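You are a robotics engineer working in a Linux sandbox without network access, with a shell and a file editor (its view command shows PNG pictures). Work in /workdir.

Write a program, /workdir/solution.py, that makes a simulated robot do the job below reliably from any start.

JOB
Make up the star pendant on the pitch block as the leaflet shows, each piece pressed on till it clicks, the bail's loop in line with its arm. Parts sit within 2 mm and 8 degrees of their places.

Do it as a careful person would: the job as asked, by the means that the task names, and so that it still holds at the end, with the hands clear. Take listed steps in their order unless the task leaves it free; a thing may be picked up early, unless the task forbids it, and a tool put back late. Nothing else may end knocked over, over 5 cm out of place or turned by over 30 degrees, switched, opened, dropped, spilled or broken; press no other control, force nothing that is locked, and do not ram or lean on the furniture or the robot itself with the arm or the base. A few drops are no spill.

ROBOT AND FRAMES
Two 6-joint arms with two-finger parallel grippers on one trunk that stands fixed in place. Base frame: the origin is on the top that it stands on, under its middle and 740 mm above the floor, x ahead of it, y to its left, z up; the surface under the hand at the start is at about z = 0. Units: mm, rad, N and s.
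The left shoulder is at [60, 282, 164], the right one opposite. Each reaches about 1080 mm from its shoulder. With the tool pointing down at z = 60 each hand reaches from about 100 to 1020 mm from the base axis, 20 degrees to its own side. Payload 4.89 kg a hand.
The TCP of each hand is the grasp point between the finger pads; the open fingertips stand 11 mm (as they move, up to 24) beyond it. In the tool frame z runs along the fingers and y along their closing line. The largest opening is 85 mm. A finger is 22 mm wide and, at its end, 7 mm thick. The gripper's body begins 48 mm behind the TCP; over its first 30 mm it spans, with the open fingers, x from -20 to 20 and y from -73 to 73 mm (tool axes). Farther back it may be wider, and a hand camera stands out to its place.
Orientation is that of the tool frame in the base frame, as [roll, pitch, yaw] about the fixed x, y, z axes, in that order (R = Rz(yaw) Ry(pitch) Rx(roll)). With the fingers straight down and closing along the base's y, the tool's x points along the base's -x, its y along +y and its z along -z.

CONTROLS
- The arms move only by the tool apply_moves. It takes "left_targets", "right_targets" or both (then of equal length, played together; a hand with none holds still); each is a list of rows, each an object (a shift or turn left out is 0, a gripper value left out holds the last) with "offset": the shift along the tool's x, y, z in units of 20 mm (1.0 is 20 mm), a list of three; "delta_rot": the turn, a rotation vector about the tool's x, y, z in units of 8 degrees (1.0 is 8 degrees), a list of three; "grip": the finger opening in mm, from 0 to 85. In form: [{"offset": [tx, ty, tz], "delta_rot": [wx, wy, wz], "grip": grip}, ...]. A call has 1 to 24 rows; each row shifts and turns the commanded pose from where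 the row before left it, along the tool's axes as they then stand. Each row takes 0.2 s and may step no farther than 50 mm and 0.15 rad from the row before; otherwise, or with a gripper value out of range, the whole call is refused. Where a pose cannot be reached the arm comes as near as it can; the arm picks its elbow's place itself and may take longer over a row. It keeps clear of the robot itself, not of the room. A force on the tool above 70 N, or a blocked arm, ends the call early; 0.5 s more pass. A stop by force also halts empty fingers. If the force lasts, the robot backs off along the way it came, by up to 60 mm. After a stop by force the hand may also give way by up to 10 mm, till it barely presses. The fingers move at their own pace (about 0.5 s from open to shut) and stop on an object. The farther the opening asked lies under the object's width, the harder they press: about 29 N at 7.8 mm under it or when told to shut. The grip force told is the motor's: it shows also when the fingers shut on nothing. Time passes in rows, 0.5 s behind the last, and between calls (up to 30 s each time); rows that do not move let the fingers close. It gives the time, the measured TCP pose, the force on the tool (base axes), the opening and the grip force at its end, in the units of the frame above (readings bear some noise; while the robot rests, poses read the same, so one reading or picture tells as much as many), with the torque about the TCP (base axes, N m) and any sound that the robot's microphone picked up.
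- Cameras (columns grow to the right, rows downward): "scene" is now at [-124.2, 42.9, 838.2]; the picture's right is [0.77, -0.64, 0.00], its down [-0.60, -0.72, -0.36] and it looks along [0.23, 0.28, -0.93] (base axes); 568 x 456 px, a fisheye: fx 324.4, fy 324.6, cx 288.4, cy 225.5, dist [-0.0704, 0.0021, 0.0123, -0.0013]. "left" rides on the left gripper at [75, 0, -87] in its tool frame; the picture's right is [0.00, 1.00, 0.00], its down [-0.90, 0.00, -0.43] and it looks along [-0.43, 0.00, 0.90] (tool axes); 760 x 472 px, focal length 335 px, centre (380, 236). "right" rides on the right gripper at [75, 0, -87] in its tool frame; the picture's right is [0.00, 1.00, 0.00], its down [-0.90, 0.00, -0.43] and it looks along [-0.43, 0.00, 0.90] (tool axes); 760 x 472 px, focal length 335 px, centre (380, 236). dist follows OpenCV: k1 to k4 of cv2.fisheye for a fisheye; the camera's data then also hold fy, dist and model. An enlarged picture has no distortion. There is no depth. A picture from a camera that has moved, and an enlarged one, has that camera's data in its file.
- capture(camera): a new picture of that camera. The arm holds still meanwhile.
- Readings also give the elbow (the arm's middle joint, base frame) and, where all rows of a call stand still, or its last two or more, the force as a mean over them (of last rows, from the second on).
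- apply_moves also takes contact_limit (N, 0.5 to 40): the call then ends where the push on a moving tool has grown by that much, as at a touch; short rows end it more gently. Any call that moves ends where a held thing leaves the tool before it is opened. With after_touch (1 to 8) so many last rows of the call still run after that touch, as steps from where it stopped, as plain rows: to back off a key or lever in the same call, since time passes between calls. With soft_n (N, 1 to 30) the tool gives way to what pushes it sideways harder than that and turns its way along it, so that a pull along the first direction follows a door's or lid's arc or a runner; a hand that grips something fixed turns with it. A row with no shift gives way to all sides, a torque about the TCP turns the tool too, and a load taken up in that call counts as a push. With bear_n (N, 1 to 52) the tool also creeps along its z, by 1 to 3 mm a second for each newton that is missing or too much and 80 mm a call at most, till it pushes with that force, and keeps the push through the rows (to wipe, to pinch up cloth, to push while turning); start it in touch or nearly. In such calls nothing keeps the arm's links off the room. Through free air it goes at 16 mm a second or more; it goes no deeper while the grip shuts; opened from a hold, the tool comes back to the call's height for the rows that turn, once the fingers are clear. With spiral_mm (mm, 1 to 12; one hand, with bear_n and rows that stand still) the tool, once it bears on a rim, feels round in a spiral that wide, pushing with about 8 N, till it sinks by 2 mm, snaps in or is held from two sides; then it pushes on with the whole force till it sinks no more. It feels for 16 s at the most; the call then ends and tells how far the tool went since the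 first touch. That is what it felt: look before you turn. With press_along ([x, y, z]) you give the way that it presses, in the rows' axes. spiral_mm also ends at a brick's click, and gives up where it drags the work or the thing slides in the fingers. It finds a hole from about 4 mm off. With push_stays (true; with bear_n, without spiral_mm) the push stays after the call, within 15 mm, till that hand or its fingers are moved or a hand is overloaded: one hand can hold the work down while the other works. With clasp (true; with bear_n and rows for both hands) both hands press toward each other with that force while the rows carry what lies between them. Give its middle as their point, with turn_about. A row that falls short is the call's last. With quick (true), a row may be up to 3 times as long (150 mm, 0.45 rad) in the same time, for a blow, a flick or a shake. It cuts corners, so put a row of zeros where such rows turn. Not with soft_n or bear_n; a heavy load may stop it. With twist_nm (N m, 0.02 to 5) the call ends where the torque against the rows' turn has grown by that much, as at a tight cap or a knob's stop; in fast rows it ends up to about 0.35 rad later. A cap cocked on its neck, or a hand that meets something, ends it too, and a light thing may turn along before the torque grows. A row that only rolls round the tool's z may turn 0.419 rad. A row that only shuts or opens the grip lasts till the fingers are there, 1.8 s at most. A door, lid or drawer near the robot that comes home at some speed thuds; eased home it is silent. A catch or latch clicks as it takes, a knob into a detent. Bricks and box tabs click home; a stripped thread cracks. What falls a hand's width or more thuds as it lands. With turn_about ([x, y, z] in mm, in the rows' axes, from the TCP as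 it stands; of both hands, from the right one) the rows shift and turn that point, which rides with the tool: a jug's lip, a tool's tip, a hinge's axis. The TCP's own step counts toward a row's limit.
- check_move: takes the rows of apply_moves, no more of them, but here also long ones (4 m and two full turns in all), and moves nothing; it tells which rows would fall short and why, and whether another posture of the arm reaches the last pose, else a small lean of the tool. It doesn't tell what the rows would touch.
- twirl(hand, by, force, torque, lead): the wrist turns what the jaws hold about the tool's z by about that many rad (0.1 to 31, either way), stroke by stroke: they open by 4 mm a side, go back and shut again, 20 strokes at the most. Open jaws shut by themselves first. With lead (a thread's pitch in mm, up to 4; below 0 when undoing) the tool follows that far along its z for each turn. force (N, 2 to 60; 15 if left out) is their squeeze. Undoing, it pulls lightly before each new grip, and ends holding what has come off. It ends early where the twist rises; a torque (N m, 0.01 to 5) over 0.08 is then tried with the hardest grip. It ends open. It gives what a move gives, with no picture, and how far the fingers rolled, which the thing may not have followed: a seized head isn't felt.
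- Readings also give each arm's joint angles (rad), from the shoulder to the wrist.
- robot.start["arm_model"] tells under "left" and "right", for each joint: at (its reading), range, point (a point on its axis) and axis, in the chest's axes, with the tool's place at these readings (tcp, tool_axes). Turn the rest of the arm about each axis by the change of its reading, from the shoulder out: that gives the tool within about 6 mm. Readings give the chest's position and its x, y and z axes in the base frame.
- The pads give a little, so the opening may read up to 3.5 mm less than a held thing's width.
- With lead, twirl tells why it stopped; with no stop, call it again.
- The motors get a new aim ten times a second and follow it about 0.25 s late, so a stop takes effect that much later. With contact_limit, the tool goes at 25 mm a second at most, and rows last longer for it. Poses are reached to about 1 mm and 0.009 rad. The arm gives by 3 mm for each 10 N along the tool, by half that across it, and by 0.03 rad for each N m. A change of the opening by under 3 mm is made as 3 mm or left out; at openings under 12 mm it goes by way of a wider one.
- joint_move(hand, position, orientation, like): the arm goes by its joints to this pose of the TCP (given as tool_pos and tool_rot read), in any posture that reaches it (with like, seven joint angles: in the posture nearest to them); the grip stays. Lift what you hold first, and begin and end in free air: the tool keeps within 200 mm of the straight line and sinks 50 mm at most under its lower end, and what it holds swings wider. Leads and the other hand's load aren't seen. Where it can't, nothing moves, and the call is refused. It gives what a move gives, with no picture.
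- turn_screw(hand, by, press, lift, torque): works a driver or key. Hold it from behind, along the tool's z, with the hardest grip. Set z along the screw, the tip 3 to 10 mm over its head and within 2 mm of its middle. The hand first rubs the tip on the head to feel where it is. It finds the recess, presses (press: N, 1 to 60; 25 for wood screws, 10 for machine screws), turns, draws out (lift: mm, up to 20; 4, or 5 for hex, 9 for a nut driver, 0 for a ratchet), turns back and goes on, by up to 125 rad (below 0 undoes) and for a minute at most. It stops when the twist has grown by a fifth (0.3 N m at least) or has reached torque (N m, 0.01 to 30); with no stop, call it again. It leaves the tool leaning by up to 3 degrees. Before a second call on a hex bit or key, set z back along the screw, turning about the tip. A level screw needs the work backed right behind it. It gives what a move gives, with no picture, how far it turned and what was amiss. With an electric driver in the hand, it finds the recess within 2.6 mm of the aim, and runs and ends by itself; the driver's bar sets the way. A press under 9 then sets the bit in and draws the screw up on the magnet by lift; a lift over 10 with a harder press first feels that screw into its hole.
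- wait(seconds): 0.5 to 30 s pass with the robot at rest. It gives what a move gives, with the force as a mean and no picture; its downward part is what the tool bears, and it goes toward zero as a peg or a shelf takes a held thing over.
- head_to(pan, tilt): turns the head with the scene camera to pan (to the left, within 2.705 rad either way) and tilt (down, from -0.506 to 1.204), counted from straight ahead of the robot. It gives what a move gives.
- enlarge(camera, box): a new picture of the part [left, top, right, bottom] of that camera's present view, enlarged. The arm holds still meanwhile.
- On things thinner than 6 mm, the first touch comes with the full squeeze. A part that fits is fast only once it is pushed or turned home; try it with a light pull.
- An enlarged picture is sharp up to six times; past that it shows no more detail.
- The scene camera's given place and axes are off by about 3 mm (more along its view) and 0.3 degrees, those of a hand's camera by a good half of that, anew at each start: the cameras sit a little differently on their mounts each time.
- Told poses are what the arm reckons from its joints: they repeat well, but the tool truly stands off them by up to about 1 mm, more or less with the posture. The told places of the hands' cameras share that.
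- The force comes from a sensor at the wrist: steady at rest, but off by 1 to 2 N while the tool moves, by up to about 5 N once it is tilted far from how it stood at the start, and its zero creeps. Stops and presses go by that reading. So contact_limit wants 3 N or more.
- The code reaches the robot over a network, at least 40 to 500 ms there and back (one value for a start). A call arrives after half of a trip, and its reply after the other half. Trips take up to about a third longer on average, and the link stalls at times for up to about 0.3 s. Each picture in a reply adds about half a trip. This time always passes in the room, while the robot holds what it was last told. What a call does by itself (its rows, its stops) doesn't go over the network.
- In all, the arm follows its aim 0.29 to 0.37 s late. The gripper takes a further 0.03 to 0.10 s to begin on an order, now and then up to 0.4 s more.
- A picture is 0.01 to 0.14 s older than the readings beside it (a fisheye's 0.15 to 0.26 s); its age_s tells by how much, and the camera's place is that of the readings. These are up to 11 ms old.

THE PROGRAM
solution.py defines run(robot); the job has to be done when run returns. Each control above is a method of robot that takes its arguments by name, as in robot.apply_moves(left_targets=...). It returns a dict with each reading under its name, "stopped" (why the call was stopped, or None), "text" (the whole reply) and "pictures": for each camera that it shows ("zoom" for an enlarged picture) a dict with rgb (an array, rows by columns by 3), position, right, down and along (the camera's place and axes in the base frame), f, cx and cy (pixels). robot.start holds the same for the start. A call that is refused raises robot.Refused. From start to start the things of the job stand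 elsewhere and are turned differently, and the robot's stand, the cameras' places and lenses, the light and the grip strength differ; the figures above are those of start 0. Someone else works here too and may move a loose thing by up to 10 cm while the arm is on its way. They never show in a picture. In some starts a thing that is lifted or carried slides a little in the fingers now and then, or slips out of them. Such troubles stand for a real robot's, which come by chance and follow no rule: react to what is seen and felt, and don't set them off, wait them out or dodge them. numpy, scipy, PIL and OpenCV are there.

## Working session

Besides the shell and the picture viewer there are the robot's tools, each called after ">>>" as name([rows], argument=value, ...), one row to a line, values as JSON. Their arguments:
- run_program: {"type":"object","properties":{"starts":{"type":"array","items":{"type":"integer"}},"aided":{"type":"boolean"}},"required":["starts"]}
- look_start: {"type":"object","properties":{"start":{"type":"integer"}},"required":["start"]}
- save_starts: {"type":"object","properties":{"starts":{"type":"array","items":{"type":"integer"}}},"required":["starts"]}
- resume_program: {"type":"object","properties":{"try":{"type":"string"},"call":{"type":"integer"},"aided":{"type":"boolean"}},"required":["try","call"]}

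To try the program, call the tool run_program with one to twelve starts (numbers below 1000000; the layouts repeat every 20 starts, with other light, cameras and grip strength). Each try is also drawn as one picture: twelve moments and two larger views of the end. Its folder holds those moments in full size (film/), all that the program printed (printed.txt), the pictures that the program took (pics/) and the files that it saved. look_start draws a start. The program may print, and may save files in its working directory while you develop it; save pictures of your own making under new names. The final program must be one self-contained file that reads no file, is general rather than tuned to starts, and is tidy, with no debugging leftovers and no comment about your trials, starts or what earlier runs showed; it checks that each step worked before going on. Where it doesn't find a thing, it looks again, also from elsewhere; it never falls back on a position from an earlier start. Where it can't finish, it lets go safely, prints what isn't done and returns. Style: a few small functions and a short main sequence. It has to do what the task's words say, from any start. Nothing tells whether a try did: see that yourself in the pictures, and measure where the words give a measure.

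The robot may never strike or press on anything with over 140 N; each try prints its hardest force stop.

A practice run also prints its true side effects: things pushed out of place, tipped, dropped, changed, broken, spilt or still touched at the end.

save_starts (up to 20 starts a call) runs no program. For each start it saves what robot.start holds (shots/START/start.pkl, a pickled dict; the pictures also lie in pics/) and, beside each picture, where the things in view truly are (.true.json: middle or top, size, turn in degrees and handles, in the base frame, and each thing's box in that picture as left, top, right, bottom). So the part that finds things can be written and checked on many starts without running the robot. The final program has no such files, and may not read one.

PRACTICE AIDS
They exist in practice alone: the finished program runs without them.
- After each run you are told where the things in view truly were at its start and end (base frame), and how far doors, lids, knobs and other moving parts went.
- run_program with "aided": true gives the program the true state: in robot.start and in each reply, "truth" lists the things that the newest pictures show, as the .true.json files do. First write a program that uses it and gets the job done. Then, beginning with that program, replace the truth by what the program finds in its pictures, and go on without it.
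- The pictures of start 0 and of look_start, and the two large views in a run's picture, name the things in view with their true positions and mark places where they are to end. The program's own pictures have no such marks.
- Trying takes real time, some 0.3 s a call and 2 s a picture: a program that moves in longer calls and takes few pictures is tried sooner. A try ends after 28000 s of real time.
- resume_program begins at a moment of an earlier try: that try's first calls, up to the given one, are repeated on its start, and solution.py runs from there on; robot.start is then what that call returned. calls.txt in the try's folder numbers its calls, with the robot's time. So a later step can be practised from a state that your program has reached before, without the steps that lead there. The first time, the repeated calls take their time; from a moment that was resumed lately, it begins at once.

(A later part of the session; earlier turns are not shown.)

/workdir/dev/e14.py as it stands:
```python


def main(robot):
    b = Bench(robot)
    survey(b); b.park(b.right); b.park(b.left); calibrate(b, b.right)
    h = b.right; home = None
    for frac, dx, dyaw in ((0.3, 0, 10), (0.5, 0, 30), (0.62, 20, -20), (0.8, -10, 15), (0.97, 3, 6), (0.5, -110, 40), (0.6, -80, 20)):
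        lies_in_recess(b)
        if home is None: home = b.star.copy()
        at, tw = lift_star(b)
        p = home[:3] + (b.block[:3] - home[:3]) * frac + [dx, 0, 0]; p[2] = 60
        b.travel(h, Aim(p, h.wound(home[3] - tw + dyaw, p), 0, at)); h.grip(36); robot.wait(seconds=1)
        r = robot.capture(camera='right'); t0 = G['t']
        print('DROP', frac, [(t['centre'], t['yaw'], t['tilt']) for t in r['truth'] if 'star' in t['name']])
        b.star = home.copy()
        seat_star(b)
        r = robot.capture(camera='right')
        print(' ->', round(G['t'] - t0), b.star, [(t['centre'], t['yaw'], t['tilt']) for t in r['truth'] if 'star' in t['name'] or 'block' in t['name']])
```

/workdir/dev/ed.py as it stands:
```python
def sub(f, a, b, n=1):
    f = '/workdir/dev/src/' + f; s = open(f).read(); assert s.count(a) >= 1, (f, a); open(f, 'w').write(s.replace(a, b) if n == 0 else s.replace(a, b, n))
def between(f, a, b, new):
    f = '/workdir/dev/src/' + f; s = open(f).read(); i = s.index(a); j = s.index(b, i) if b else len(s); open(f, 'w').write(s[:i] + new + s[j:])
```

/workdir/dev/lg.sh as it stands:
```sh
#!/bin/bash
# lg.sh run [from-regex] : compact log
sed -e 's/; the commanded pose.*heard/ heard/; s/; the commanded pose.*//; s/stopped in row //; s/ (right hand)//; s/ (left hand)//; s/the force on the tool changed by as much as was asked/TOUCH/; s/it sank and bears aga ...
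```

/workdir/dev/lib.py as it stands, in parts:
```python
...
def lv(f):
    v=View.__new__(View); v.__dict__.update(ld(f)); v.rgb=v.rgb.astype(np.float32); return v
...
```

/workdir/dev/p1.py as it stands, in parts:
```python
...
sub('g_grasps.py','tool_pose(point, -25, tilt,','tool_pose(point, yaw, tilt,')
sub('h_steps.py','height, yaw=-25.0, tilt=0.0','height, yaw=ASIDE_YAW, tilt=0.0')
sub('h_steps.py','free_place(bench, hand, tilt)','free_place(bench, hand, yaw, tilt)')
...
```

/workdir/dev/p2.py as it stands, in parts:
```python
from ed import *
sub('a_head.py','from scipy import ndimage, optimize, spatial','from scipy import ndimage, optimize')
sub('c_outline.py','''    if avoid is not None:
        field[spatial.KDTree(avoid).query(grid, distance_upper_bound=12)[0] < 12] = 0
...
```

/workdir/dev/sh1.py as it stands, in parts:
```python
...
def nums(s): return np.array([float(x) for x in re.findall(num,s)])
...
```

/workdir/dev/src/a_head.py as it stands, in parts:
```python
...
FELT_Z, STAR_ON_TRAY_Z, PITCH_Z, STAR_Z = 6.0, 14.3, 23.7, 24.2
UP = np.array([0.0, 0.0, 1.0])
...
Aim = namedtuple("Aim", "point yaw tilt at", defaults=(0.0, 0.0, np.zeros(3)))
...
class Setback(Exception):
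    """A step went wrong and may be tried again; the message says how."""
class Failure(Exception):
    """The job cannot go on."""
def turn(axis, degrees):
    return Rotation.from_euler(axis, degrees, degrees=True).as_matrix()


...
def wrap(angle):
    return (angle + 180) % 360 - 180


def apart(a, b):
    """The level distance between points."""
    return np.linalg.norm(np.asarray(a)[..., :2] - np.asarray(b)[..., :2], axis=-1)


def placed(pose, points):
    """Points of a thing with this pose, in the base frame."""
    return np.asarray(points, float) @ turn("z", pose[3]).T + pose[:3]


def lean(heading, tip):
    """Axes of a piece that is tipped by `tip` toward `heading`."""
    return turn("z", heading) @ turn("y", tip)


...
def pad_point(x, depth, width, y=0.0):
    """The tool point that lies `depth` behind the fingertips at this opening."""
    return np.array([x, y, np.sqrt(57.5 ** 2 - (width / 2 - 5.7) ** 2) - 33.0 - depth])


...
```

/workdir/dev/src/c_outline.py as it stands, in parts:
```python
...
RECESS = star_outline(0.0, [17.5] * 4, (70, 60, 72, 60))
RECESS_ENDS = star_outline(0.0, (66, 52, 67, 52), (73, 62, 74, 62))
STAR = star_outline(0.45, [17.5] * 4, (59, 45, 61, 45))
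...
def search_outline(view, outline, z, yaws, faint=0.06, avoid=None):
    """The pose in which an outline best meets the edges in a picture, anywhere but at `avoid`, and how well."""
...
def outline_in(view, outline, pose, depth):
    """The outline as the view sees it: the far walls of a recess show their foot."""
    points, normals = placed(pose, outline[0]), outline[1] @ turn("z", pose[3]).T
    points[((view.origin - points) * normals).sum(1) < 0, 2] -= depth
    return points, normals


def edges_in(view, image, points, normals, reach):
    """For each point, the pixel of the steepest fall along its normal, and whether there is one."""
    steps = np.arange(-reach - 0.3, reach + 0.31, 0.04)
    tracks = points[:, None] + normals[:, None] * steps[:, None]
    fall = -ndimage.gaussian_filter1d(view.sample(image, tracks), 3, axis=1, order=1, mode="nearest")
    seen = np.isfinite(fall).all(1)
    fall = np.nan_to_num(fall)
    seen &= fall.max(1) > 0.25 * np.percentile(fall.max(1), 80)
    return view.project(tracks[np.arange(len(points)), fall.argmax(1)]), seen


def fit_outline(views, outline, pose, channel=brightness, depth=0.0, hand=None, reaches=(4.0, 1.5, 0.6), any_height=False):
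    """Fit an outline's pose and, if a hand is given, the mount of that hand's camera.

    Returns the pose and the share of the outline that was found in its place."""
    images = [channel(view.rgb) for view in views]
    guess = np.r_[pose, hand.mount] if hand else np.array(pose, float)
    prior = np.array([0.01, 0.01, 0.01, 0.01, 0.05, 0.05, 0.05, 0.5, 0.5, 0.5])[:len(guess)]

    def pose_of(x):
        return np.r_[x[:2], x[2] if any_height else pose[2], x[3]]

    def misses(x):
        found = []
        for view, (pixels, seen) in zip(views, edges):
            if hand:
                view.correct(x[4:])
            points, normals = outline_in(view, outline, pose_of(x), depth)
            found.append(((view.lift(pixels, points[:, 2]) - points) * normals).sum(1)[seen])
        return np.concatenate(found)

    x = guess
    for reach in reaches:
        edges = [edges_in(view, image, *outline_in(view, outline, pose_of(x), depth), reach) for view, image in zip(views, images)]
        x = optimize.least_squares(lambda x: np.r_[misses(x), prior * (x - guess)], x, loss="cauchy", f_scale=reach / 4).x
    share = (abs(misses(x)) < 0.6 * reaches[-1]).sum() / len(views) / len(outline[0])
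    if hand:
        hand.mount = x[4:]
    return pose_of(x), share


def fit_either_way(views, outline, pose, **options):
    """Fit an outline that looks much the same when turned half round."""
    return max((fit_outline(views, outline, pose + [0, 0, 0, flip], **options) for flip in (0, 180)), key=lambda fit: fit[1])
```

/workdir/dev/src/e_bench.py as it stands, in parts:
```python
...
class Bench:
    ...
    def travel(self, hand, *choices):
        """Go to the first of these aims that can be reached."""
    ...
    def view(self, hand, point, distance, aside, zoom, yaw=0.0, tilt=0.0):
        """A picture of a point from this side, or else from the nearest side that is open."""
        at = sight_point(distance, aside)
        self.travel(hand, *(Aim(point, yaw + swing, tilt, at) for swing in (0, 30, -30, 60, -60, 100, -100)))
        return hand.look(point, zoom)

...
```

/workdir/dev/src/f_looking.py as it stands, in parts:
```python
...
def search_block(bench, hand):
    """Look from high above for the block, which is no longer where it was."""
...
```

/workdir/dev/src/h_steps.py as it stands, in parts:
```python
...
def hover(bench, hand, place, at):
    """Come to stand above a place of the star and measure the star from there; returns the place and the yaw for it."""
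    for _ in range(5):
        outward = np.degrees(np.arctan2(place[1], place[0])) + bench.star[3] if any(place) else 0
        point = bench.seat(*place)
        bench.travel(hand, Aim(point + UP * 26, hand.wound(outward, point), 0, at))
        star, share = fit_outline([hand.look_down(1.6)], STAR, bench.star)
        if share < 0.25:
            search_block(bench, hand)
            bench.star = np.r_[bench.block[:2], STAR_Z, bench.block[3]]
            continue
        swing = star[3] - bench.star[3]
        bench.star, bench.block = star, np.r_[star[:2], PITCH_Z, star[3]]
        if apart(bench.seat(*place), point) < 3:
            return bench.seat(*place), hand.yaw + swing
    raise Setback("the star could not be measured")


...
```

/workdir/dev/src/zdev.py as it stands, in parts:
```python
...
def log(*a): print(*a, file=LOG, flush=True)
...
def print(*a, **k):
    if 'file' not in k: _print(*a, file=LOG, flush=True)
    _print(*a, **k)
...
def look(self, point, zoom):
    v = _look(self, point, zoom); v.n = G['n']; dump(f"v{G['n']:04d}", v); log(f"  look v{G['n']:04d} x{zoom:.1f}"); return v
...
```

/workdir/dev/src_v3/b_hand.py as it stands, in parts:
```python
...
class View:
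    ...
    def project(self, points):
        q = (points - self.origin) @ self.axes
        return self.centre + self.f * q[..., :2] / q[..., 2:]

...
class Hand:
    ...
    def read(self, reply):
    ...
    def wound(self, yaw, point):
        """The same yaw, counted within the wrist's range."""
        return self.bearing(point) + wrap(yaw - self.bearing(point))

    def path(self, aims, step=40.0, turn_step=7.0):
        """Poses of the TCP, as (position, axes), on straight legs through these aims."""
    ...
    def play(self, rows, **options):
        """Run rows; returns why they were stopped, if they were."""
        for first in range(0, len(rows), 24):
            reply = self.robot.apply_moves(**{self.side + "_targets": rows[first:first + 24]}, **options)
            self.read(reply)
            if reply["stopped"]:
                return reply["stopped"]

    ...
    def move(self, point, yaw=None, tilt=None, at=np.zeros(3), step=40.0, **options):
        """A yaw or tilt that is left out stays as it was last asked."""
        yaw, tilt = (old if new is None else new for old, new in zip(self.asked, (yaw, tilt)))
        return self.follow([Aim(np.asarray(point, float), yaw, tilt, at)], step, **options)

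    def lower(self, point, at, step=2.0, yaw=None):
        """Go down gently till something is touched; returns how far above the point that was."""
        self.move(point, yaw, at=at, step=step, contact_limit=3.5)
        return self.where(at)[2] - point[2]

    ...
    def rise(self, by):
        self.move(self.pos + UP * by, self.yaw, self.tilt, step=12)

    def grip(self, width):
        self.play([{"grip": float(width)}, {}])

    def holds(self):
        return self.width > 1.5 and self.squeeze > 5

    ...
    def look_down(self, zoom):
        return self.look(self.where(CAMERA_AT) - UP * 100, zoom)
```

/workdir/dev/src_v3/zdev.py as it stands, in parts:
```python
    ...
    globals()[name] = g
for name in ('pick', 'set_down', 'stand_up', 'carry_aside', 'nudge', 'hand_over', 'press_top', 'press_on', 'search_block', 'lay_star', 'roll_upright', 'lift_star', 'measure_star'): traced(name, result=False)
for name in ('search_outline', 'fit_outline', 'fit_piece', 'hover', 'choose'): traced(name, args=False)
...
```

```bash
cd /workdir/dev; cat > p3.py <<'E'
from ed import *
sub('a_head.py','''def placed(pose, points):
    """Points of a thing with this pose, in the base frame."""
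    return np.asarray(points, float) @ turn("z", pose[3]).T + pose[:3]
''','''def axes_of(pose):
    """The pose of a thing that does not lie level has two more numbers: its rotation vector about x and y."""
    return Rotation.from_rotvec(np.r_[pose, 0, 0, 0][4:7], degrees=True).as_matrix() @ turn("z", pose[3])


def placed(pose, points):
    """Points of a thing with this pose, in the base frame."""
    return np.asarray(points, float) @ axes_of(pose).T + pose[:3]
''')
sub('c_outline.py','outline[1] @ turn("z", pose[3]).T','outline[1] @ axes_of(pose).T')
sub('c_outline.py','''    seen = np.isfinite(fall).all(1)
    fall = np.nan_to_num(fall)
    seen &= fall.max(1) > 0.25 * np.percentile(fall.max(1), 80)
    return view.project(tracks[np.arange(len(points)), fall.argmax(1)]), seen
''','''    per_pixel = np.nan_to_num(fall.max(1)) / 0.04 * np.linalg.norm(points - view.origin, axis=1) / view.f
    pixels = view.project(tracks[np.arange(len(points)), fall.argmax(1)])
    return pixels, per_pixel > max(0.6, 0.25 * np.percentile(per_pixel, 80))
''')
sub('c_outline.py','''any_height=False):
    """Fit an outline's pose and, if a hand is given, the mount of that hand's camera.
''','''loose=False):
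    """Fit an outline's place and yaw, and either the mount of a hand's camera or, if it is loose, its height and lean.
''')
sub('c_outline.py','''    guess = np.r_[pose, hand.mount] if hand else np.array(pose, float)
''','''    guess = np.r_[pose[:4], hand.mount if hand else [0, 0] if loose else []]
''')
sub('c_outline.py','return np.r_[x[:2], x[2] if any_height else pose[2], x[3]]','return x if loose else np.r_[x[:2], pose[2], x[3], pose[4:]]')
sub('c_outline.py','pose + [0, 0, 0, flip]','pose[:4] + [0, 0, 0, flip]')
E
python3 p3.py; cat > sh2.py <<'E'
from sh1 import *
for f in sorted(glob.glob('/workdir/runs/023*/log.txt')):
    L=open(f).read().split('\n'); star=None
    for i,l in enumerate(L):
        if l.startswith(('DROP',' ->')): print(f[-16:-8],l[:70])
        if l.startswith('  search_outline') and ' 14.3 ' in l: star=nums(l)[:4]
        if l.startswith('#') and 'lies_in_recess' in l:
            vs=[lv(f[:-7]+m.split()[1]+'.pk') for m in L[i:i+40] if m.startswith('  look')][:2]
            old=[nums(m) for m in L[i:i+40] if m.startswith('  fit_outline')][:2]; old=max(old,key=lambda a:a[4])
            start=star if star is not None else np.r_[old[:2],14.3 if old[1]>260 else 24.2,old[3]]
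            p,s=fit_either_way(vs,STAR,start,reaches=(6.,4.,3.,1.5,.6),loose=True)
            print('   ',l[:5],'S' if star is not None else ' ',p,round(s,2),'tilt',round(np.hypot(*p[4:]),1),'old',old); star=None
E
python3 sh2.py
```

```text
    #29 t S [ 293.97  353.64   13.96 -106.45    1.49   -0.46] 0.88 tilt 1.6 old [ 293.99  353.67   14.08 -106.43    0.83]
start204 DROP 0.3 [([303.0, 290.0, 17.0], -97.0, 0)]
    #48 t   [ 317.84  303.42   25.03 -162.38   66.81  -13.77] 0.09 tilt 68.2 old [ 295.69  351.46   24.65 -106.88    0.38]
    #64 t S [303.52 289.76  13.93 -96.73   1.63  -0.76] 0.96 tilt 1.8 old [303.54 289.78  14.04 -96.69   0.95]
    #85 t   [324.74 143.88  23.08 -90.44  -0.18   0.7 ] 0.89 tilt 0.7 old [324.76 143.86  23.23 -90.5    0.89]
start204  -> 86 [324.76 143.86  24.2  -90.5 ] [([323.0, 144.0, 12.0], -91.0, 0)
    #92 t   [324.73 144.02  22.74 -90.49   0.71   0.44] 0.95 tilt 0.8 old [324.73 144.02  22.95 -90.49   0.96]
start204 DROP 0.5 [([310.0, 251.0, 22.0], -75.0, 10)]
    #110    [296.52 356.79   9.06  96.28   3.52  66.02] 0.08 tilt 66.1 old [ 296.44  353.09   27.71 -106.56    0.36]
    #126  S [311.1  250.48  19.16 -75.69  -7.17   2.51] 0.9 tilt 7.6 old [310.84 250.33  16.91 -75.87   0.68]
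    #147    [325.04 144.33  22.44 -91.03   1.65  -0.39] 0.97 tilt 1.7 old [325.05 144.36  22.6  -91.     0.96]
start204  -> 86 [325.05 144.36  24.2  -91.  ] [([323.0, 144.0, 12.0], -91.0, 0)
    #154    [325.11 143.99  23.42 -90.98   0.8   -0.5 ] 0.99 tilt 0.9 old [325.1  144.    23.38 -90.92   0.94]
    #29 t S [209.03 319.87  13.73 -88.99   1.12  -0.06] 0.88 tilt 1.1 old [209.03 319.89  13.76 -88.98   0.88]
start205 DROP 0.3 [([206.0, 265.0, 17.0], -79.0, 0)]
    #59 t   [212.08 314.27  31.45  75.8    5.82 -43.21] 0.06 tilt 43.6 old [211.38 319.35  29.26 -90.37   0.35]
    #86 t S [207.15 265.55  13.91 -79.12   1.06   0.32] 0.97 tilt 1.1 old [207.15 265.55  14.03 -79.14   0.93]
    #127    [195.76 133.83  20.03 -95.71   2.07  16.85] 0.95 tilt 17.0 old [195.81 133.71  22.16 -95.7    0.33]
    #148    [195.86 129.34  19.99 -95.58   2.18  17.09] 0.94 tilt 17.2 old [195.86 129.32  22.04 -95.52   0.36]
    #169    [195.48 131.45  19.77 -95.44   1.99  16.96] 0.98 tilt 17.1 old [195.56 131.22  21.92 -95.28   0.35]
    #190    [195.97 133.53  19.55 -95.96   2.06  16.9 ] 0.9 tilt 17.0 old [196.21 133.41  22.87 -96.07   0.38]
    #211    [196.57 133.15  19.93 -97.33   2.9   16.78] 0.9 tilt 17.0 old [196.67 132.93  21.61 -97.03   0.34]
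    #232    [196.39 134.08  19.74 -94.89   2.42  16.8 ] 0.88 tilt 17.0 old [196.98 133.91  23.77 -94.64   0.41]
    #29 t S [312.55 305.66  14.01 -87.11   0.72  -0.29] 0.99 tilt 0.8 old [312.57 305.67  14.05 -87.07   0.99]
start211 DROP 0.3 [([316.0, 260.0, 21.0], -79.0, 9)]
    #48 t   [303.27 301.83  28.03 -72.76  -1.31  94.36] 0.06 tilt 94.4 old [313.85 303.82  30.56 -89.5    0.38]
    #65 t S [317.17 259.56  18.53 -79.21  -8.21   1.42] 0.93 tilt 8.3 old [316.82 259.37  16.78 -79.42   0.61]
    #86 t   [319.32 149.45  23.37 -88.45  -0.17  -0.27] 0.97 tilt 0.3 old [319.33 149.46  23.34 -88.42   0.97]
start211  -> 84 [319.33 149.46  24.2  -88.42] [([317.0, 149.0, 12.0], -89.0, 0)
    #93 t   [319.35 149.49  23.32 -88.47   0.47  -0.25] 0.98 tilt 0.5 old [319.36 149.5   23.35 -88.43   0.99]
start211 DROP 0.5 [([315.0, 231.0, 23.0], -55.0, 17)]
    #111    [245.19 291.03  20.66  70.08  -0.84 -81.7 ] 0.07 tilt 81.7 old [314.59 302.47  26.4   91.83   0.44]
    #129  S [316.44 230.81  19.64 -56.65 -16.81  -0.79] 0.99 tilt 16.8 old [317.56 231.69  26.25 -57.55   0.39]
    #146  S [318.34 239.63  17.26 -50.49 -15.01  -0.24] 1.0 tilt 15.0 old [317.57 238.72  11.47 -51.21   0.45]
    #162  S [318.42 239.44  17.99 -50.53 -15.35  -0.49] 1.0 tilt 15.4 old [317.65 238.55  11.93 -51.32   0.4 ]
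    #178  S [318.62 239.38  18.4  -50.43 -15.6   -0.71] 0.98 tilt 15.6 old [317.83 238.39  12.47 -51.2    0.41]
    #194  S [318.7  239.09  19.08 -50.64 -15.79  -1.17] 0.98 tilt 15.8 old [317.85 238.13  12.93 -51.5    0.4 ]
    #210  S [318.51 238.37  17.65 -50.85 -15.3   -0.44] 1.0 tilt 15.3 old [317.77 237.44  11.84 -51.56   0.42]
    #226  S [318.69 238.17  18.37 -50.83 -15.65  -0.53] 1.0 tilt 15.7 old [317.91 237.26  12.22 -51.62   0.41]
    #29 t S [308.69 303.03  14.68 -83.06   0.88  -0.09] 0.94 tilt 0.9 old [308.69 303.04  14.77 -83.03   0.93]
start214 DROP 0.3 [([308.0, 241.0, 17.0], -73.0, 0)]
    #48 t   [337.27 286.22  19.88 -66.74  -2.35  48.29] 0.07 tilt 48.4 old [311.44 303.03  28.52 -79.94   0.39]
    #65 t S [308.76 241.44  14.12 -73.05   1.87  -0.08] 0.94 tilt 1.9 old [308.72 241.47  13.85 -73.01   0.89]
    #87 t   [311.25  93.04  23.54  76.86   0.21   0.01] 1.0 tilt 0.2 old [311.25  93.05  23.56  76.86   1.  ]
start214  -> 112 [311.25  93.05  24.2   76.86] [([313.0, 94.0, 12.0], 77.0, 0),
    #94 t   [311.03  93.4   22.69  76.81   0.91  -0.58] 0.98 tilt 1.1 old [311.06  93.42  22.75  76.88   0.97]
start214 DROP 0.5 [([310.0, 200.0, 18.0], -55.0, 12)]
    #112    [303.92 302.73  32.87 -88.12 -33.28 -77.65] 0.04 tilt 84.5 old [309.86 301.24  29.61 -81.86   0.34]
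    #129  S [310.81 200.1   14.85 -54.73  -5.46  10.06] 0.93 tilt 11.4 old [310.77 199.86  13.75 -54.69   0.41]
    #151    [310.8   93.45  23.19  76.97   0.28   0.21] 0.96 tilt 0.3 old [310.83  93.43  23.37  76.96   0.96]
start214  -> 101 [310.83  93.43  24.2   76.96] [([313.0, 93.0, 12.0], 77.0, 0),
    #158    [310.91  93.45  22.94  76.8    0.74  -0.27] 0.98 tilt 0.8 old [310.94  93.45  23.04  76.84   0.98]
start214 DROP 0.62 [([330.0, 179.0, 20.0], -103.0, 19)]
    #177    [ 308.16  300.17   34.91 -114.09    8.02  -51.2 ] 0.12 tilt 51.8 old [311.28 302.93  31.91 -82.94   0.36]
    #194  S [ 331.6   177.72   16.81 -103.33  -17.69    3.7 ] 0.97 tilt 18.1 old [ 331.74  177.76   14.39 -103.15    0.38]
    #209  S [ 331.66  178.54   17.25 -103.17  -17.8     3.86] 0.97 tilt 18.2 old [ 331.89  178.52   15.08 -103.01    0.38]
    #224  S [ 331.83  178.25   16.75 -102.64  -17.84    4.19] 0.9 tilt 18.3 old [ 331.35  178.3    15.4  -102.57    0.41]
    #239  S [ 332.07  178.79   17.21 -102.54  -17.51    3.78] 0.99 tilt 17.9 old [ 332.27  178.76   15.26 -102.45    0.38]
    #254  S [ 331.88  178.97   16.93 -102.24  -17.77    4.23] 0.93 tilt 18.3 old [ 331.43  178.97   15.49 -102.17    0.41]
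    #269  S [ 331.17  178.3    16.75 -102.44  -17.72    4.12] 0.95 tilt 18.2 old [ 331.01  178.38   14.93 -102.44    0.38]
    #284  S [ 331.22  178.95   16.77 -102.28  -17.5     3.82] 0.97 tilt 17.9 old [ 331.04  179.01   14.62 -102.29    0.39]
```

```bash
cd /workdir/dev; cat > src/i_star.py <<'E'
# The star

def search_star(bench):
    """Look from high above for a star that was moved or has slipped; the empty recess has the same shape."""
    view = bench.view(bench.right, (bench.star[:3] + bench.block[:3]) / 2, 400, 10, 1, 0, 10)
    for avoid in (bench.block, None):
        bench.star, score = search_outline(view, STAR, STAR_ON_TRAY_Z, range(-180, 180, 3), avoid=avoid)
        if score > 0.6:
            return


def measure_star(bench):
    """Measure the star, however it lies; returns whether that is between the recess's walls."""
    hand, point = bench.right, bench.star[:3]
    views = [bench.view(hand, point, 200, 10, 1.7, 0, 10), bench.view(hand, point, 180, 20, 1.5, 120)]
    star, share = fit_either_way(views, STAR, bench.star, reaches=(6.0, 4.0, 3.0, 1.5, 0.6), loose=True)
    if share < 0.45:
        raise Setback("the star is not where it was")
    bench.star = star
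    block, share = fit_outline(views, RECESS_ENDS, bench.block, depth=1.5, reaches=(2.5, 1.2, 0.6))
    return share > 0.25 and apart(star, block) < 1.2 and abs(wrap(star[3] - block[3])) < 1.5


def lift_star(bench):
    """Take the star by its bezel; returns where its origin is in the hand and its yaw from the hand's."""
    hand, point, normal, at = bench.right, bench.star[:3], axes_of(bench.star)[:, 2], pad_point(0, -1.3, 25)
    heading, tip = np.degrees([np.arctan2(normal[1], normal[0]), np.arccos(normal[2])])
    level = [((bench.star[3] + 45) % 90 + more, 0) for more in (90, 0, -90)]
    leaning = [(hand.wound(heading, point), tip), (hand.wound(heading + 180, point), -tip)]
    hand.grip(32)
    bench.travel(hand, *(Aim(point + normal * 25, *stand, at) for stand in leaning * int(tip > 4) + level))
    if hand.lower(point, at) < 4.5:
        hand.grip(15)
    if not hand.holds() or abs(hand.width - 24) > 3.5:
        hand.grip(36)
        hand.rise(40)
        raise Setback("the fingers did not get the star's bezel")
    star, _ = fit_outline([hand.look(point, 1.5)], STAR, bench.star, reaches=(2.5, 1.2, 0.6))
    at = hand.rot.T @ (star[:3] - hand.pos)
    hand.rise(50)
    return at, star[3] - hand.yaw


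def lay_star(bench, at, twist):
    """Measure the recess from above it and lay the held star in."""
    hand = bench.right
    for _ in range(4):
        point = bench.block[:3]
        bench.travel(hand, Aim(point + UP * 35, hand.wound(bench.block[3] - twist, point), 0, at))
        block, share = fit_outline([hand.look_down(1.5)], RECESS, bench.block, depth=1.5)
        if share < 0.28:
            search_block(bench, hand)
            continue
        bench.block = block
        if apart(block, point) < 3:
            break
    bench.star = np.r_[bench.block[:2], STAR_Z, bench.block[3]]
    bench.travel(hand, Aim(bench.star[:3] + UP * 20, hand.wound(bench.block[3] - twist, point), 0, at))
    hand.lower(bench.star[:3] + UP * 6, at, 5)
    hand.lower(bench.star[:3] - UP * 2, at, 0.7)
    hand.play([{}] * 4, bear_n=15, spiral_mm=2)
    hand.grip(33)
    hand.rise(40)


def seat_star(bench):
    """See to it that the star lies in the recess."""
    lost = False
    for _ in range(8):
        try:
            if lost:
                search_block(bench, bench.right)
                search_star(bench)
            lost = False
            if measure_star(bench):
                bench.star = np.r_[bench.star[:2], STAR_Z, bench.star[3]]
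                return
            lay_star(bench, *lift_star(bench))
        except Setback as setback:
            print("Trying again:", setback)
            lost = True
    raise Failure("the star could not be seated in the recess")


E
python3 - <<'E'
import sys; sys.path.insert(0,'/workdir/dev')
from ed import *
sub('zdev.py',"'lies_in_recess'","'measure_star'")
sub('h_steps.py','if share < 0.25:','if share < 0.36:')
E
sed -i 's/lies_in_recess(b)/measure_star(b)/' e14.py; python3 - <<'E'
s=open('/workdir/dev/e14.py').read()
s=s.replace("b.travel(h, Aim(p, h.wound(home[3] - tw + dyaw, p), 0, at)); h.grip(36)","h.move(p, h.wound(home[3] - tw + dyaw, p), 0, at); h.grip(36)").replace("((0.3, 0, 10), (0.5, 0, 30)","((0.5, 0, 30)")
open('/workdir/dev/e14.py','w').write(s)
E
./build.sh e14.py
```

```text
(no output)
```

>>> run_program(starts=[204,205,214,211], aided=true)

```text
start 204: the program ran to its end; ended at 645 s after 389 calls; force stops 0; side effects: none; picture: runs/024_start204/film.png
truly, at the start (base frame, mm): pitch block middle [323.0, 144.0, 12.0], turned -91.0 degrees; big silver star middle [293.0, 354.0, 17.0], turned -106.0 degrees; leaflet middle [548.0, 199.0, 133.0], turned -96.0 degrees
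truly, at the end (base frame, mm): pitch block middle [322.0, 144.0, 12.0], turned -91.0 degrees; big silver star middle [323.0, 143.0, 26.0], turned -90.0 degrees; garnet setting middle [211.0, -17.0, 6.0], turned 10.0 degrees; bail middle [278.0, 30.0, 3.0], turned 174.0 degrees; plate tray middle [294.0, 354.0, 7.0], turned -106.0 degrees; leaflet middle [548.0, 199.0, 133.0], turned -96.0 degrees; stone tray middle [303.0, -75.0, 7.0], turned -90.0 degrees
DROP 0.5 [([310.0, 251.0, 22.0], -77.0, 9)]
Trying again: the star is not where it was
 -> 80 [324.99 144.14  24.2  -90.4 ] [([323.0, 144.0, 12.0], -91.0, 0), ([324.0, 144.0, 26.0], -91.0, 0)]
DROP 0.62 [([329.0, 235.0, 18.0], -129.0, 20)]
Trying again: the star is not where it was
 -> 79 [324.81 143.71  24.2  -90.32] [([323.0, 144.0, 12.0], -91.0, 0), ([324.0, 144.0, 26.0], -90.0, 0)]
DROP 0.8 [([308.0, 186.0, 28.0], -91.0, 0)]
Trying again: the star is not where it was
 -> 67 [324.37 143.63  24.2  -90.16] [([323.0, 144.0, 12.0], -91.0, 0), ([323.0, 144.0, 26.0], -90.0, 0)]
DROP 0.97 [([326.0, 150.0, 28.0], -100.0, 0)]
Trying again: the star is not where it was
 -> 70 [324.1  143.33  24.2  -90.27] [([322.0, 144.0, 12.0], -91.0, 0), ([323.0, 143.0, 26.0], -90.0, 0)]
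DROP 0.5 [([198.0, 248.0, 4.0], -67.0, 0)]
Trying again: the star is not where it was
 -> 74 [324.12 143.5   24.2  -90.15] [([322.0, 144.0, 12.0], -91.0, 0), ([323.0, 143.0, 26.0], -90.0, 0)]
DROP 0.6 [([225.0, 229.0, 4.0], -84.0, 0)]
Trying again: the star is not where it was
 -> 76 [323.99 143.18  24.2  -90.28] [([322.0, 144.0, 12.0], -91.0, 0), ([323.0, 143.0, 26.0], -90.0, 0)]
calls 389 sim 645s real 610s

start 205: the program ran to its end; ended at 301 s after 237 calls; force stops 0; side effects: star plate is still touched; picture: runs/024_start205/film.png
truly, at the start (base frame, mm): pitch block middle [199.0, 135.0, 12.0], turned -93.0 degrees; big silver star middle [208.0, 320.0, 17.0], turned -89.0 degrees; leaflet middle [433.0, 84.0, 133.0], turned -83.0 degrees; plate tray middle [209.0, 320.0, 7.0], turned -89.0 degrees
truly, at the end (base frame, mm): pitch block middle [199.0, 135.0, 12.0], turned -93.0 degrees; big silver star middle [194.0, 149.0, 82.0], turned 144.0 degrees; moonstone setting middle [194.0, 27.0, 5.0], turned -120.0 degrees; plate tray middle [209.0, 320.0, 7.0], turned -89.0 degrees; leaflet middle [433.0, 84.0, 133.0], turned -83.0 degrees; stone tray middle [203.0, -75.0, 7.0], turned -90.0 degrees
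DROP 0.5 [([204.0, 228.0, 23.0], -59.0, 9)]
Trying again: the star is not where it was
Trying again: the fingers did not get the star's bezel
Trying again: the fingers did not get the star's bezel
Trying again: the fingers did not get the star's bezel
Trying again: the right hand has no way to its next place
Trying again: the star is not where it was
Trying again: the star is not where it was
 -> 214 [201.13 134.7   24.2  -92.47] [([199.0, 135.0, 12.0], -93.0, 0), ([194.0, 150.0, 72.0], 144.0, 1)]
Traceback (most recent call last):
  File "solution.py", line 1291, in run
    try: main(Spy(robot))
         ~~~~^^^^^^^^^^^^
  File "solution.py", line 1302, in main
    measure_star(b)
    ~~~~~~~~~~~~^^^
  File "solution.py", line 1253, in g
    r = f(*a, **k)
  File "solution.py", line 1107, in measure_star
    raise Setback("the star is not where it was")
<run_path>.Setback: the star is not where it was

calls 237 sim 301s real 310s

start 214: the program ran to its end; ended at 777 s after 368 calls; force stops 0; side effects: none; picture: runs/024_start214/film.png
truly, at the start (base frame, mm): pitch block middle [313.0, 94.0, 12.0], turned 77.0 degrees; big silver star middle [307.0, 303.0, 17.0], turned -83.0 degrees; drilled silver ball middle [386.0, -45.0, 4.0], turned 1.0 degrees; drilled silver ball middle [354.0, -227.0, 4.0], turned 19.0 degrees; leaflet middle [532.0, 55.0, 133.0], turned -90.0 degrees; plate tray middle [308.0, 304.0, 7.0], turned -83.0 degrees; stone tray middle [303.0, -125.0, 7.0], turned -90.0 degrees
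truly, at the end (base frame, mm): pitch block middle [313.0, 93.0, 12.0], turned 77.0 degrees; big silver star middle [227.0, 177.0, 17.0], turned -62.0 degrees; garnet setting middle [274.0, -22.0, 6.0], turned 140.0 degrees; moonstone setting middle [206.0, -43.0, 5.0], turned 150.0 degrees; bail middle [314.0, -19.0, 3.0], turned -88.0 degrees; plate tray middle [308.0, 304.0, 7.0], turned -83.0 degrees; leaflet middle [532.0, 55.0, 133.0], turned -90.0 degrees; stone tray middle [303.0, -125.0, 7.0], turned -90.0 degrees
DROP 0.5 [([307.0, 284.0, 17.0], -78.0, 0)]
Trying again: the star is not where it was
 -> 100 [310.78  93.63  24.2   76.89] [([313.0, 94.0, 12.0], 77.0, 0), ([312.0, 94.0, 26.0], 77.0, 0)]
DROP 0.62 [([332.0, 184.0, 19.0], -104.0, 17)]
Trying again: the star is not where it was
 -> 99 [310.59  93.58  24.2   77.16] [([313.0, 94.0, 12.0], 77.0, 0), ([312.0, 94.0, 26.0], 77.0, 0)]
DROP 0.8 [([299.0, 136.0, 28.0], -68.0, 0)]
Trying again: the star is not where it was
 -> 90 [311.28  93.11  24.2   77.03] [([313.0, 93.0, 12.0], 77.0, 0), ([312.0, 93.0, 26.0], 77.0, 0)]
DROP 0.97 [([315.0, 96.0, 28.0], 74.0, 2)]
Trying again: the star is not where it was
 -> 85 [310.83  93.21  24.2   76.98] [([313.0, 93.0, 12.0], 77.0, 0), ([312.0, 93.0, 26.0], 77.0, 0)]
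DROP 0.5 [([199.0, 200.0, 11.0], -44.0, 8)]
Trying again: the star is not where it was
 -> 92 [310.89  93.13  24.2   77.18] [([313.0, 93.0, 12.0], 77.0, 0), ([312.0, 93.0, 26.0], 77.0, 0)]
DROP 0.6 [([227.0, 177.0, 17.0], -62.0, 19)]
Trying again: the star is not where it was
 -> 36 [310.78  92.74  24.2   77.27] [([313.0, 93.0, 12.0], 77.0, 0), ([227.0, 177.0, 17.0], -62.0, 19)]
calls 368 sim 775s real 709s

start 211: the program ran to its end; ended at 538 s after 317 calls; force stops 0; side effects: none; picture: runs/024_start211/film.png
truly, at the start (base frame, mm): pitch block middle [317.0, 149.0, 12.0], turned -89.0 degrees; big silver star middle [311.0, 305.0, 17.0], turned -87.0 degrees; amethyst middle [361.0, -138.0, 15.0], turned 159.0 degrees; drilled silver ball middle [385.0, -14.0, 4.0], turned -99.0 degrees; leaflet middle [533.0, 156.0, 133.0], turned -95.0 degrees; plate tray middle [312.0, 305.0, 7.0], turned -87.0 degrees; stone tray middle [303.0, -75.0, 7.0], turned -90.0 degrees
truly, at the end (base frame, mm): pitch block middle [317.0, 149.0, 12.0], turned -89.0 degrees; big silver star middle [203.0, 226.0, 14.0], turned -48.0 degrees; amethyst middle [361.0, -138.0, 15.0], turned 159.0 degrees; garnet setting middle [218.0, -13.0, 6.0], turned 119.0 degrees; garnet setting middle [257.0, 30.0, 6.0], turned 70.0 degrees; moonstone setting middle [288.0, -20.0, 11.0], turned 99.0 degrees; drilled silver ball middle [385.0, -14.0, 4.0], turned -99.0 degrees; plate tray middle [312.0, 305.0, 7.0], turned -87.0 degrees; leaflet middle [533.0, 156.0, 133.0], turned -95.0 degrees; stone tray middle [303.0, -75.0, 7.0], turned -90.0 degrees
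DROP 0.5 [([315.0, 228.0, 23.0], -56.0, 17)]
Trying again: the star is not where it was
 -> 83 [318.86 148.48  24.2  -87.16] [([317.0, 149.0, 12.0], -89.0, 0), ([318.0, 148.0, 28.0], -87.0, 1)]
DROP 0.62 [([336.0, 209.0, 28.0], -107.0, 0)]
Trying again: the star is not where it was
 -> 70 [318.95 149.44  24.2  -88.28] [([317.0, 149.0, 12.0], -89.0, 0), ([318.0, 149.0, 26.0], -88.0, 0)]
DROP 0.8 [([307.0, 180.0, 28.0], -72.0, 0)]
Trying again: the star is not where it was
 -> 71 [318.96 149.02  24.2  -88.52] [([317.0, 149.0, 12.0], -89.0, 0), ([318.0, 149.0, 26.0], -88.0, 0)]
DROP 0.97 [([322.0, 154.0, 28.0], -81.0, 0)]
Trying again: the star is not where it was
 -> 70 [319.27 148.88  24.2  -88.37] [([317.0, 149.0, 12.0], -89.0, 0), ([318.0, 149.0, 26.0], -88.0, 0)]
DROP 0.5 [([203.0, 226.0, 14.0], -48.0, 15)]
Trying again: the star is not where it was
 -> 35 [319.57 148.74  24.2  -88.4 ] [([317.0, 149.0, 12.0], -89.0, 0), ([203.0, 226.0, 14.0], -48.0, 15)]
Traceback (most recent call last):
  File "solution.py", line 1291, in run
    try: main(Spy(robot))
         ~~~~^^^^^^^^^^^^
  File "solution.py", line 1304, in main
    at, tw = lift_star(b)
             ~~~~~~~~~^^^
  File "solution.py", line 1253, in g
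    r = f(*a, **k)
  File "solution.py", line 1126, in lift_star
    raise Setback("the fingers did not get the star's bezel")
<run_path>.Setback: the fingers did not get the star's bezel

calls 317 sim 538s real 486s
```

```bash
cd /workdir/dev; ./lg.sh 024_start205 | sed -n '/DROP/,$p' | awk '!/check:/ || c++<6' | cut -c1-170 | head -90; ./lg.sh 024_start211 | grep -v check: | sed -n '/DROP 0.5/,/ -> 83/p' | head -26 | tail -16| cut -c1-150; for r in 211 214; do ./lg.sh 024_start$r | grep -v check: | grep -B9 -e "-> 3[56] " | cut -c1-150; done
```

```text
DROP 0.5 [([204.0, 228.0, 23.0], -59.0, 9)]
#58 t77 measure_star
 #63 check: right hand would fall short: row 4 (row 4: the arm would meet the other arm; short by 3.0 mm and 0.105 rad; no clear posture reaches the last pose fro
 #64 check: right hand would fall short: row 6 (row 6: the arm would meet the other arm; short by 22.0 mm and 0.052 rad; no clear posture reaches the last pose fr
 #65 check: right hand would fall short: row 1, 2, 3, 4, 5, 6 (row 1: the arm would meet the other arm; short by 44.0 mm and 0.0 rad; no clear posture reaches the
 #66 check: right hand would fall short: row 8 (row 8: the arm would meet the other arm; short by 43.0 mm and 0.0 rad; no clear posture reaches the last pose from
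 fit_outline -> ([209.82 324.75 23.07 -89.49 -31.81 -55.86], 0.04)
 fit_outline -> ([174.22 330.95 33.28 83.23 -52.3 -53.86], 0.02)
Trying again: the star is not where it was
#70 t90 search_block right
 search_outline -> ([201.51 134.63 23.7 -92.39], 0.77)
#73 t96 search_star
 search_outline -> ([204.55 229.26 14.3 -60. ], 0.93)
#76 t98 measure_star
 fit_outline -> ([205.31 228.64 20.09 -58.69 -8.83 0.82], 0.97)
 fit_outline -> ([205.29 228.62 20.12 121.34 -9.02 0.71], 0.51)
 fit_outline -> ([201.48 136.34 23.7 -92.75], 0.35)
#83 t108 lift_star
 #84 r grip 32 pos [209.8, 246.4, 100.2] F [-0.1, -0.2, 0.2] w 32.3 
 #85 check: right hand would fall short: row 1 (row 1: the arm would meet the other arm; short by 31.0 mm and 0.227 rad; no clear posture reaches the last pose fr
 #86 check: right hand would fall short: row 2, 3 (row 2: the arm would meet the other arm; short by 10.0 mm and 0.227 rad; no clear posture reaches the last pose
 #95 r {'cl': 3.5} pos [204.9, 228.8, 47.7] F [-0.4, 0.4, 1.7] w 32.3 14: TOUCH 
 #96 r grip 15 pos [204.8, 229.0, 50.3] F [-0.1, -0.2, 1.7] w 14.4 2: the held thing left the tool 
 #97 r grip 36 pos [204.8, 229.0, 50.3] F [0.0, -0.3, 0.5] w 36.5 
Trying again: the fingers did not get the star's bezel
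#98 t121 search_block right
 search_outline -> ([201.62 135.38 23.7 -92.39], 0.76)
#102 t128 search_star
 search_outline -> ([204.44 235.45 14.3 -60. ], 0.89)
#105 t131 measure_star
 fit_outline -> ([206.29 233.54 18.88 -58.44 -10.06 0.13], 0.94)
 fit_outline -> ([206.33 233.45 19. 121.55 -10.11 -0.14], 0.52)
 fit_outline -> ([201.73 135.78 23.7 -92.52], 0.38)
#115 t143 lift_star
 #116 r grip 32 pos [197.1, 247.9, 95.4] F [0.0, -0.7, 0.1] w 32.3 
 #127 r {'cl': 3.5} pos [206.0, 234.2, 47.0] F [-0.5, 0.3, 1.4] w 32.3 14: TOUCH 
 #128 r grip 15 pos [205.9, 234.5, 48.6] F [-0.1, -0.7, 0.9] w 14.7 2: the held thing left the tool 
 #129 r grip 36 pos [205.9, 234.5, 48.6] F [-0.4, -1.1, -0.1] w 35.5 
Trying again: the fingers did not get the star's bezel
#130 t156 search_block right
 search_outline -> ([202.49 135.46 23.7 -92.39], 0.78)
#134 t163 search_star
 search_outline -> ([207.22 241.06 14.3 -60. ], 0.91)
#137 t166 measure_star
 fit_outline -> ([207.9 240.35 16.93 -61.07 -8.44 0.26], 0.93)
 fit_outline -> ([207.98 240.24 16.99 118.95 -8.59 0.86], 0.52)
 fit_outline -> ([201.83 135.83 23.7 -92.45], 0.26)
#147 t178 lift_star
 #148 r grip 32 pos [200.6, 254.3, 96.4] F [0.9, 0.3, 0.6] w 31.7 
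 #159 r {'cl': 3.5} pos [208.0, 242.0, 45.4] F [-0.9, 0.3, 1.8] w 31.7 14: TOUCH 
 #160 r grip 15 pos [208.3, 242.0, 46.0] F [0.8, -0.5, 2.9] w 15.2 
 #161 r grip 36 pos [208.2, 241.9, 45.1] F [0.2, 0.0, 1.1] w 36.0 
Trying again: the fingers did not get the star's bezel
#162 t191 search_block right
 search_outline -> ([201.67 135.62 23.7 -92.39], 0.79)
#166 t198 search_star
 search_outline -> ([208.87 246.8 14.3 -63. ], 0.96)
#169 t201 measure_star
 fit_outline -> ([209.99 247.33 11.25 -63.34 14.38 0.6 ], 0.91)
 fit_outline -> ([210. 247.21 11.36 116.64 14.56 1.82], 0.51)
 fit_outline -> ([201.89 136.2 23.7 -92.4 ], 0.35)
#179 t214 lift_star
 #180 r grip 32 pos [202.8, 259.0, 96.3] F [-0.2, 0.7, 0.7] w 32.0 
 #187 r {'cl': 3.5} pos [209.9, 241.8, 38.3] F [-1.1, 0.5, 0.6] w 32.0 14: TOUCH 
 #188 r grip 15 pos [209.8, 241.7, 38.5] F [-1.1, 0.6, 0.5] w 24.0 
 fit_outline -> ([209.69 245.66 11.25 -62.85 14.38 0.6 ], 0.68)
#190 t233 lay_star [-2.87 0.12 27.38] 24.54
Trying again: the right hand has no way to its next place
#194 t233 search_block right
 search_outline -> ([201.92 134.22 23.7 -92.39], 0.80)
#197 t238 search_star
 search_outline -> ([460.21 243.07 14.3 -84. ], 0.50)
 search_outline -> ([199.21 135.07 14.3 -3. ], 0.88)
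#200 t240 measure_star
 fit_outline -> ([201.69 135.36 20.02 -3.12 2.12 -6.99], 0.31)
 fit_outline -> ([201.26 134.4 20.9 178.18 -6.11 -1.45], 0.41)
Trying again: the star is not where it was
#206 t252 search_block right
 search_outline -> ([200.75 135.6 23.7 -92.39], 0.81)
#209 t258 search_star
 search_outline -> ([449.05 85.32 14.3 -96. ], 0.53)
 search_outline -> ([200.65 135.72 14.3 -93. ], 0.94)
#212 t260 measure_star
 fit_outline -> ([201.32 134.92 24.68 -92.41 5.57 0.53], 0.44)
 fit_outline -> ([200.38 134.17 20.71 89.39 -3.86 -0.16], 0.29)
Trying again: the star is not where it was
#218 t272 search_block right
 search_outline -> ([200.88 134.44 23.7 -92.39], 0.81)
#221 t277 search_star
 search_outline -> ([449.39 85.16 14.3 -96. ], 0.54)
 fit_outline -> ([316.14 228.61 20.85 -57.4 -17.5 -0.83], 0.99)
 fit_outline -> ([316.11 228.64 20.86 122.55 -17.77 -1. ], 0.53)
 fit_outline -> ([319.14 149.55 23.7 -88.62], 0.33)
#66 t108 lift_star
 #67 r grip 32 pos [308.1, 239.3, 96.2] F [0.5, 0.1, 0.0] w 32.3 
 #70 r {'cl': 3.5} pos [315.3, 236.1, 45.5] F [1.0, 0.0, 0.3] w 32.3 
 #71 r grip 15 pos [315.3, 236.1, 45.6] F [0.9, 0.6, 0.5] w 23.9 
 fit_outline -> ([315.57 228.51 20.85 -57.29 -17.5 -0.83], 0.73)
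#73 t120 lay_star [-0.19 0.15 25.89] -150.33
 fit_outline -> ([319.17 149.59 23.7 -88.48], 0.59)
 #79 r {'cl': 3.5} pos [318.9, 149.2, 56.0] F [0.3, -0.1, -0.5] w 23.9 
 #80 r {'cl': 3.5} pos [319.3, 149.3, 50.1] F [0.6, 0.4, 1.2] w 23.9 13: TOUCH 
 #81 r {'bear_n': 15, 'spiral_mm': 2} pos [319.1, 149.1, 47.9] F [5.3, 5.9, 8.3] w 23.9 
 #82 r grip 33 pos [319.1, 149.1, 47.9] F [0.6, 0.2, 0.6] w 33.2 
#83 t151 measure_star
 fit_outline -> ([318.86 148.48 25.39 -87.16 -0.17 1.18], 0.97)
#291 t492 search_block right
 search_outline -> ([318.96 149.68 23.7 -88.54], 0.78)
#294 t499 search_star
 search_outline -> ([308.37 147.07 14.3 93. ], 0.50)
 search_outline -> ([319.17 147.07 14.3 -87. ], 0.94)
#297 t502 measure_star
 fit_outline -> ([319.57 148.74 24.27 -88.4 1.81 -0.61], 0.60)
 fit_outline -> ([319.24 149. 24.64 92.06 -2.99 1.79], 0.33)
 fit_outline -> ([319.31 149.32 23.7 -88.47], 0.79)
 -> 35 [319.57 148.74 24.2 -88.4 ] [([317.0, 149.0, 12.0], -89.0, 0), ([203.0, 226.0, 14.0], -48.0, 15)]
#355 t749 search_block right
 search_outline -> ([310.85 93.31 23.7 76.91], 0.79)
#358 t756 search_star
 search_outline -> ([549.08 275.59 14.3 -81. ], 0.52)
 search_outline -> ([307.88 91.99 14.3 78. ], 0.95)
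#361 t760 measure_star
 fit_outline -> ([310.78 92.74 24.71 77.27 0.51 -1.48], 0.61)
 fit_outline -> ([310.77 92.57 25.45 256.63 0.11 -4.17], 0.36)
 fit_outline -> ([310.7 93.32 23.7 77.15], 0.69)
 -> 36 [310.78 92.74 24.2 77.27] [([313.0, 93.0, 12.0], 77.0, 0), ([227.0, 177.0, 17.0], -62.0, 19)]
```

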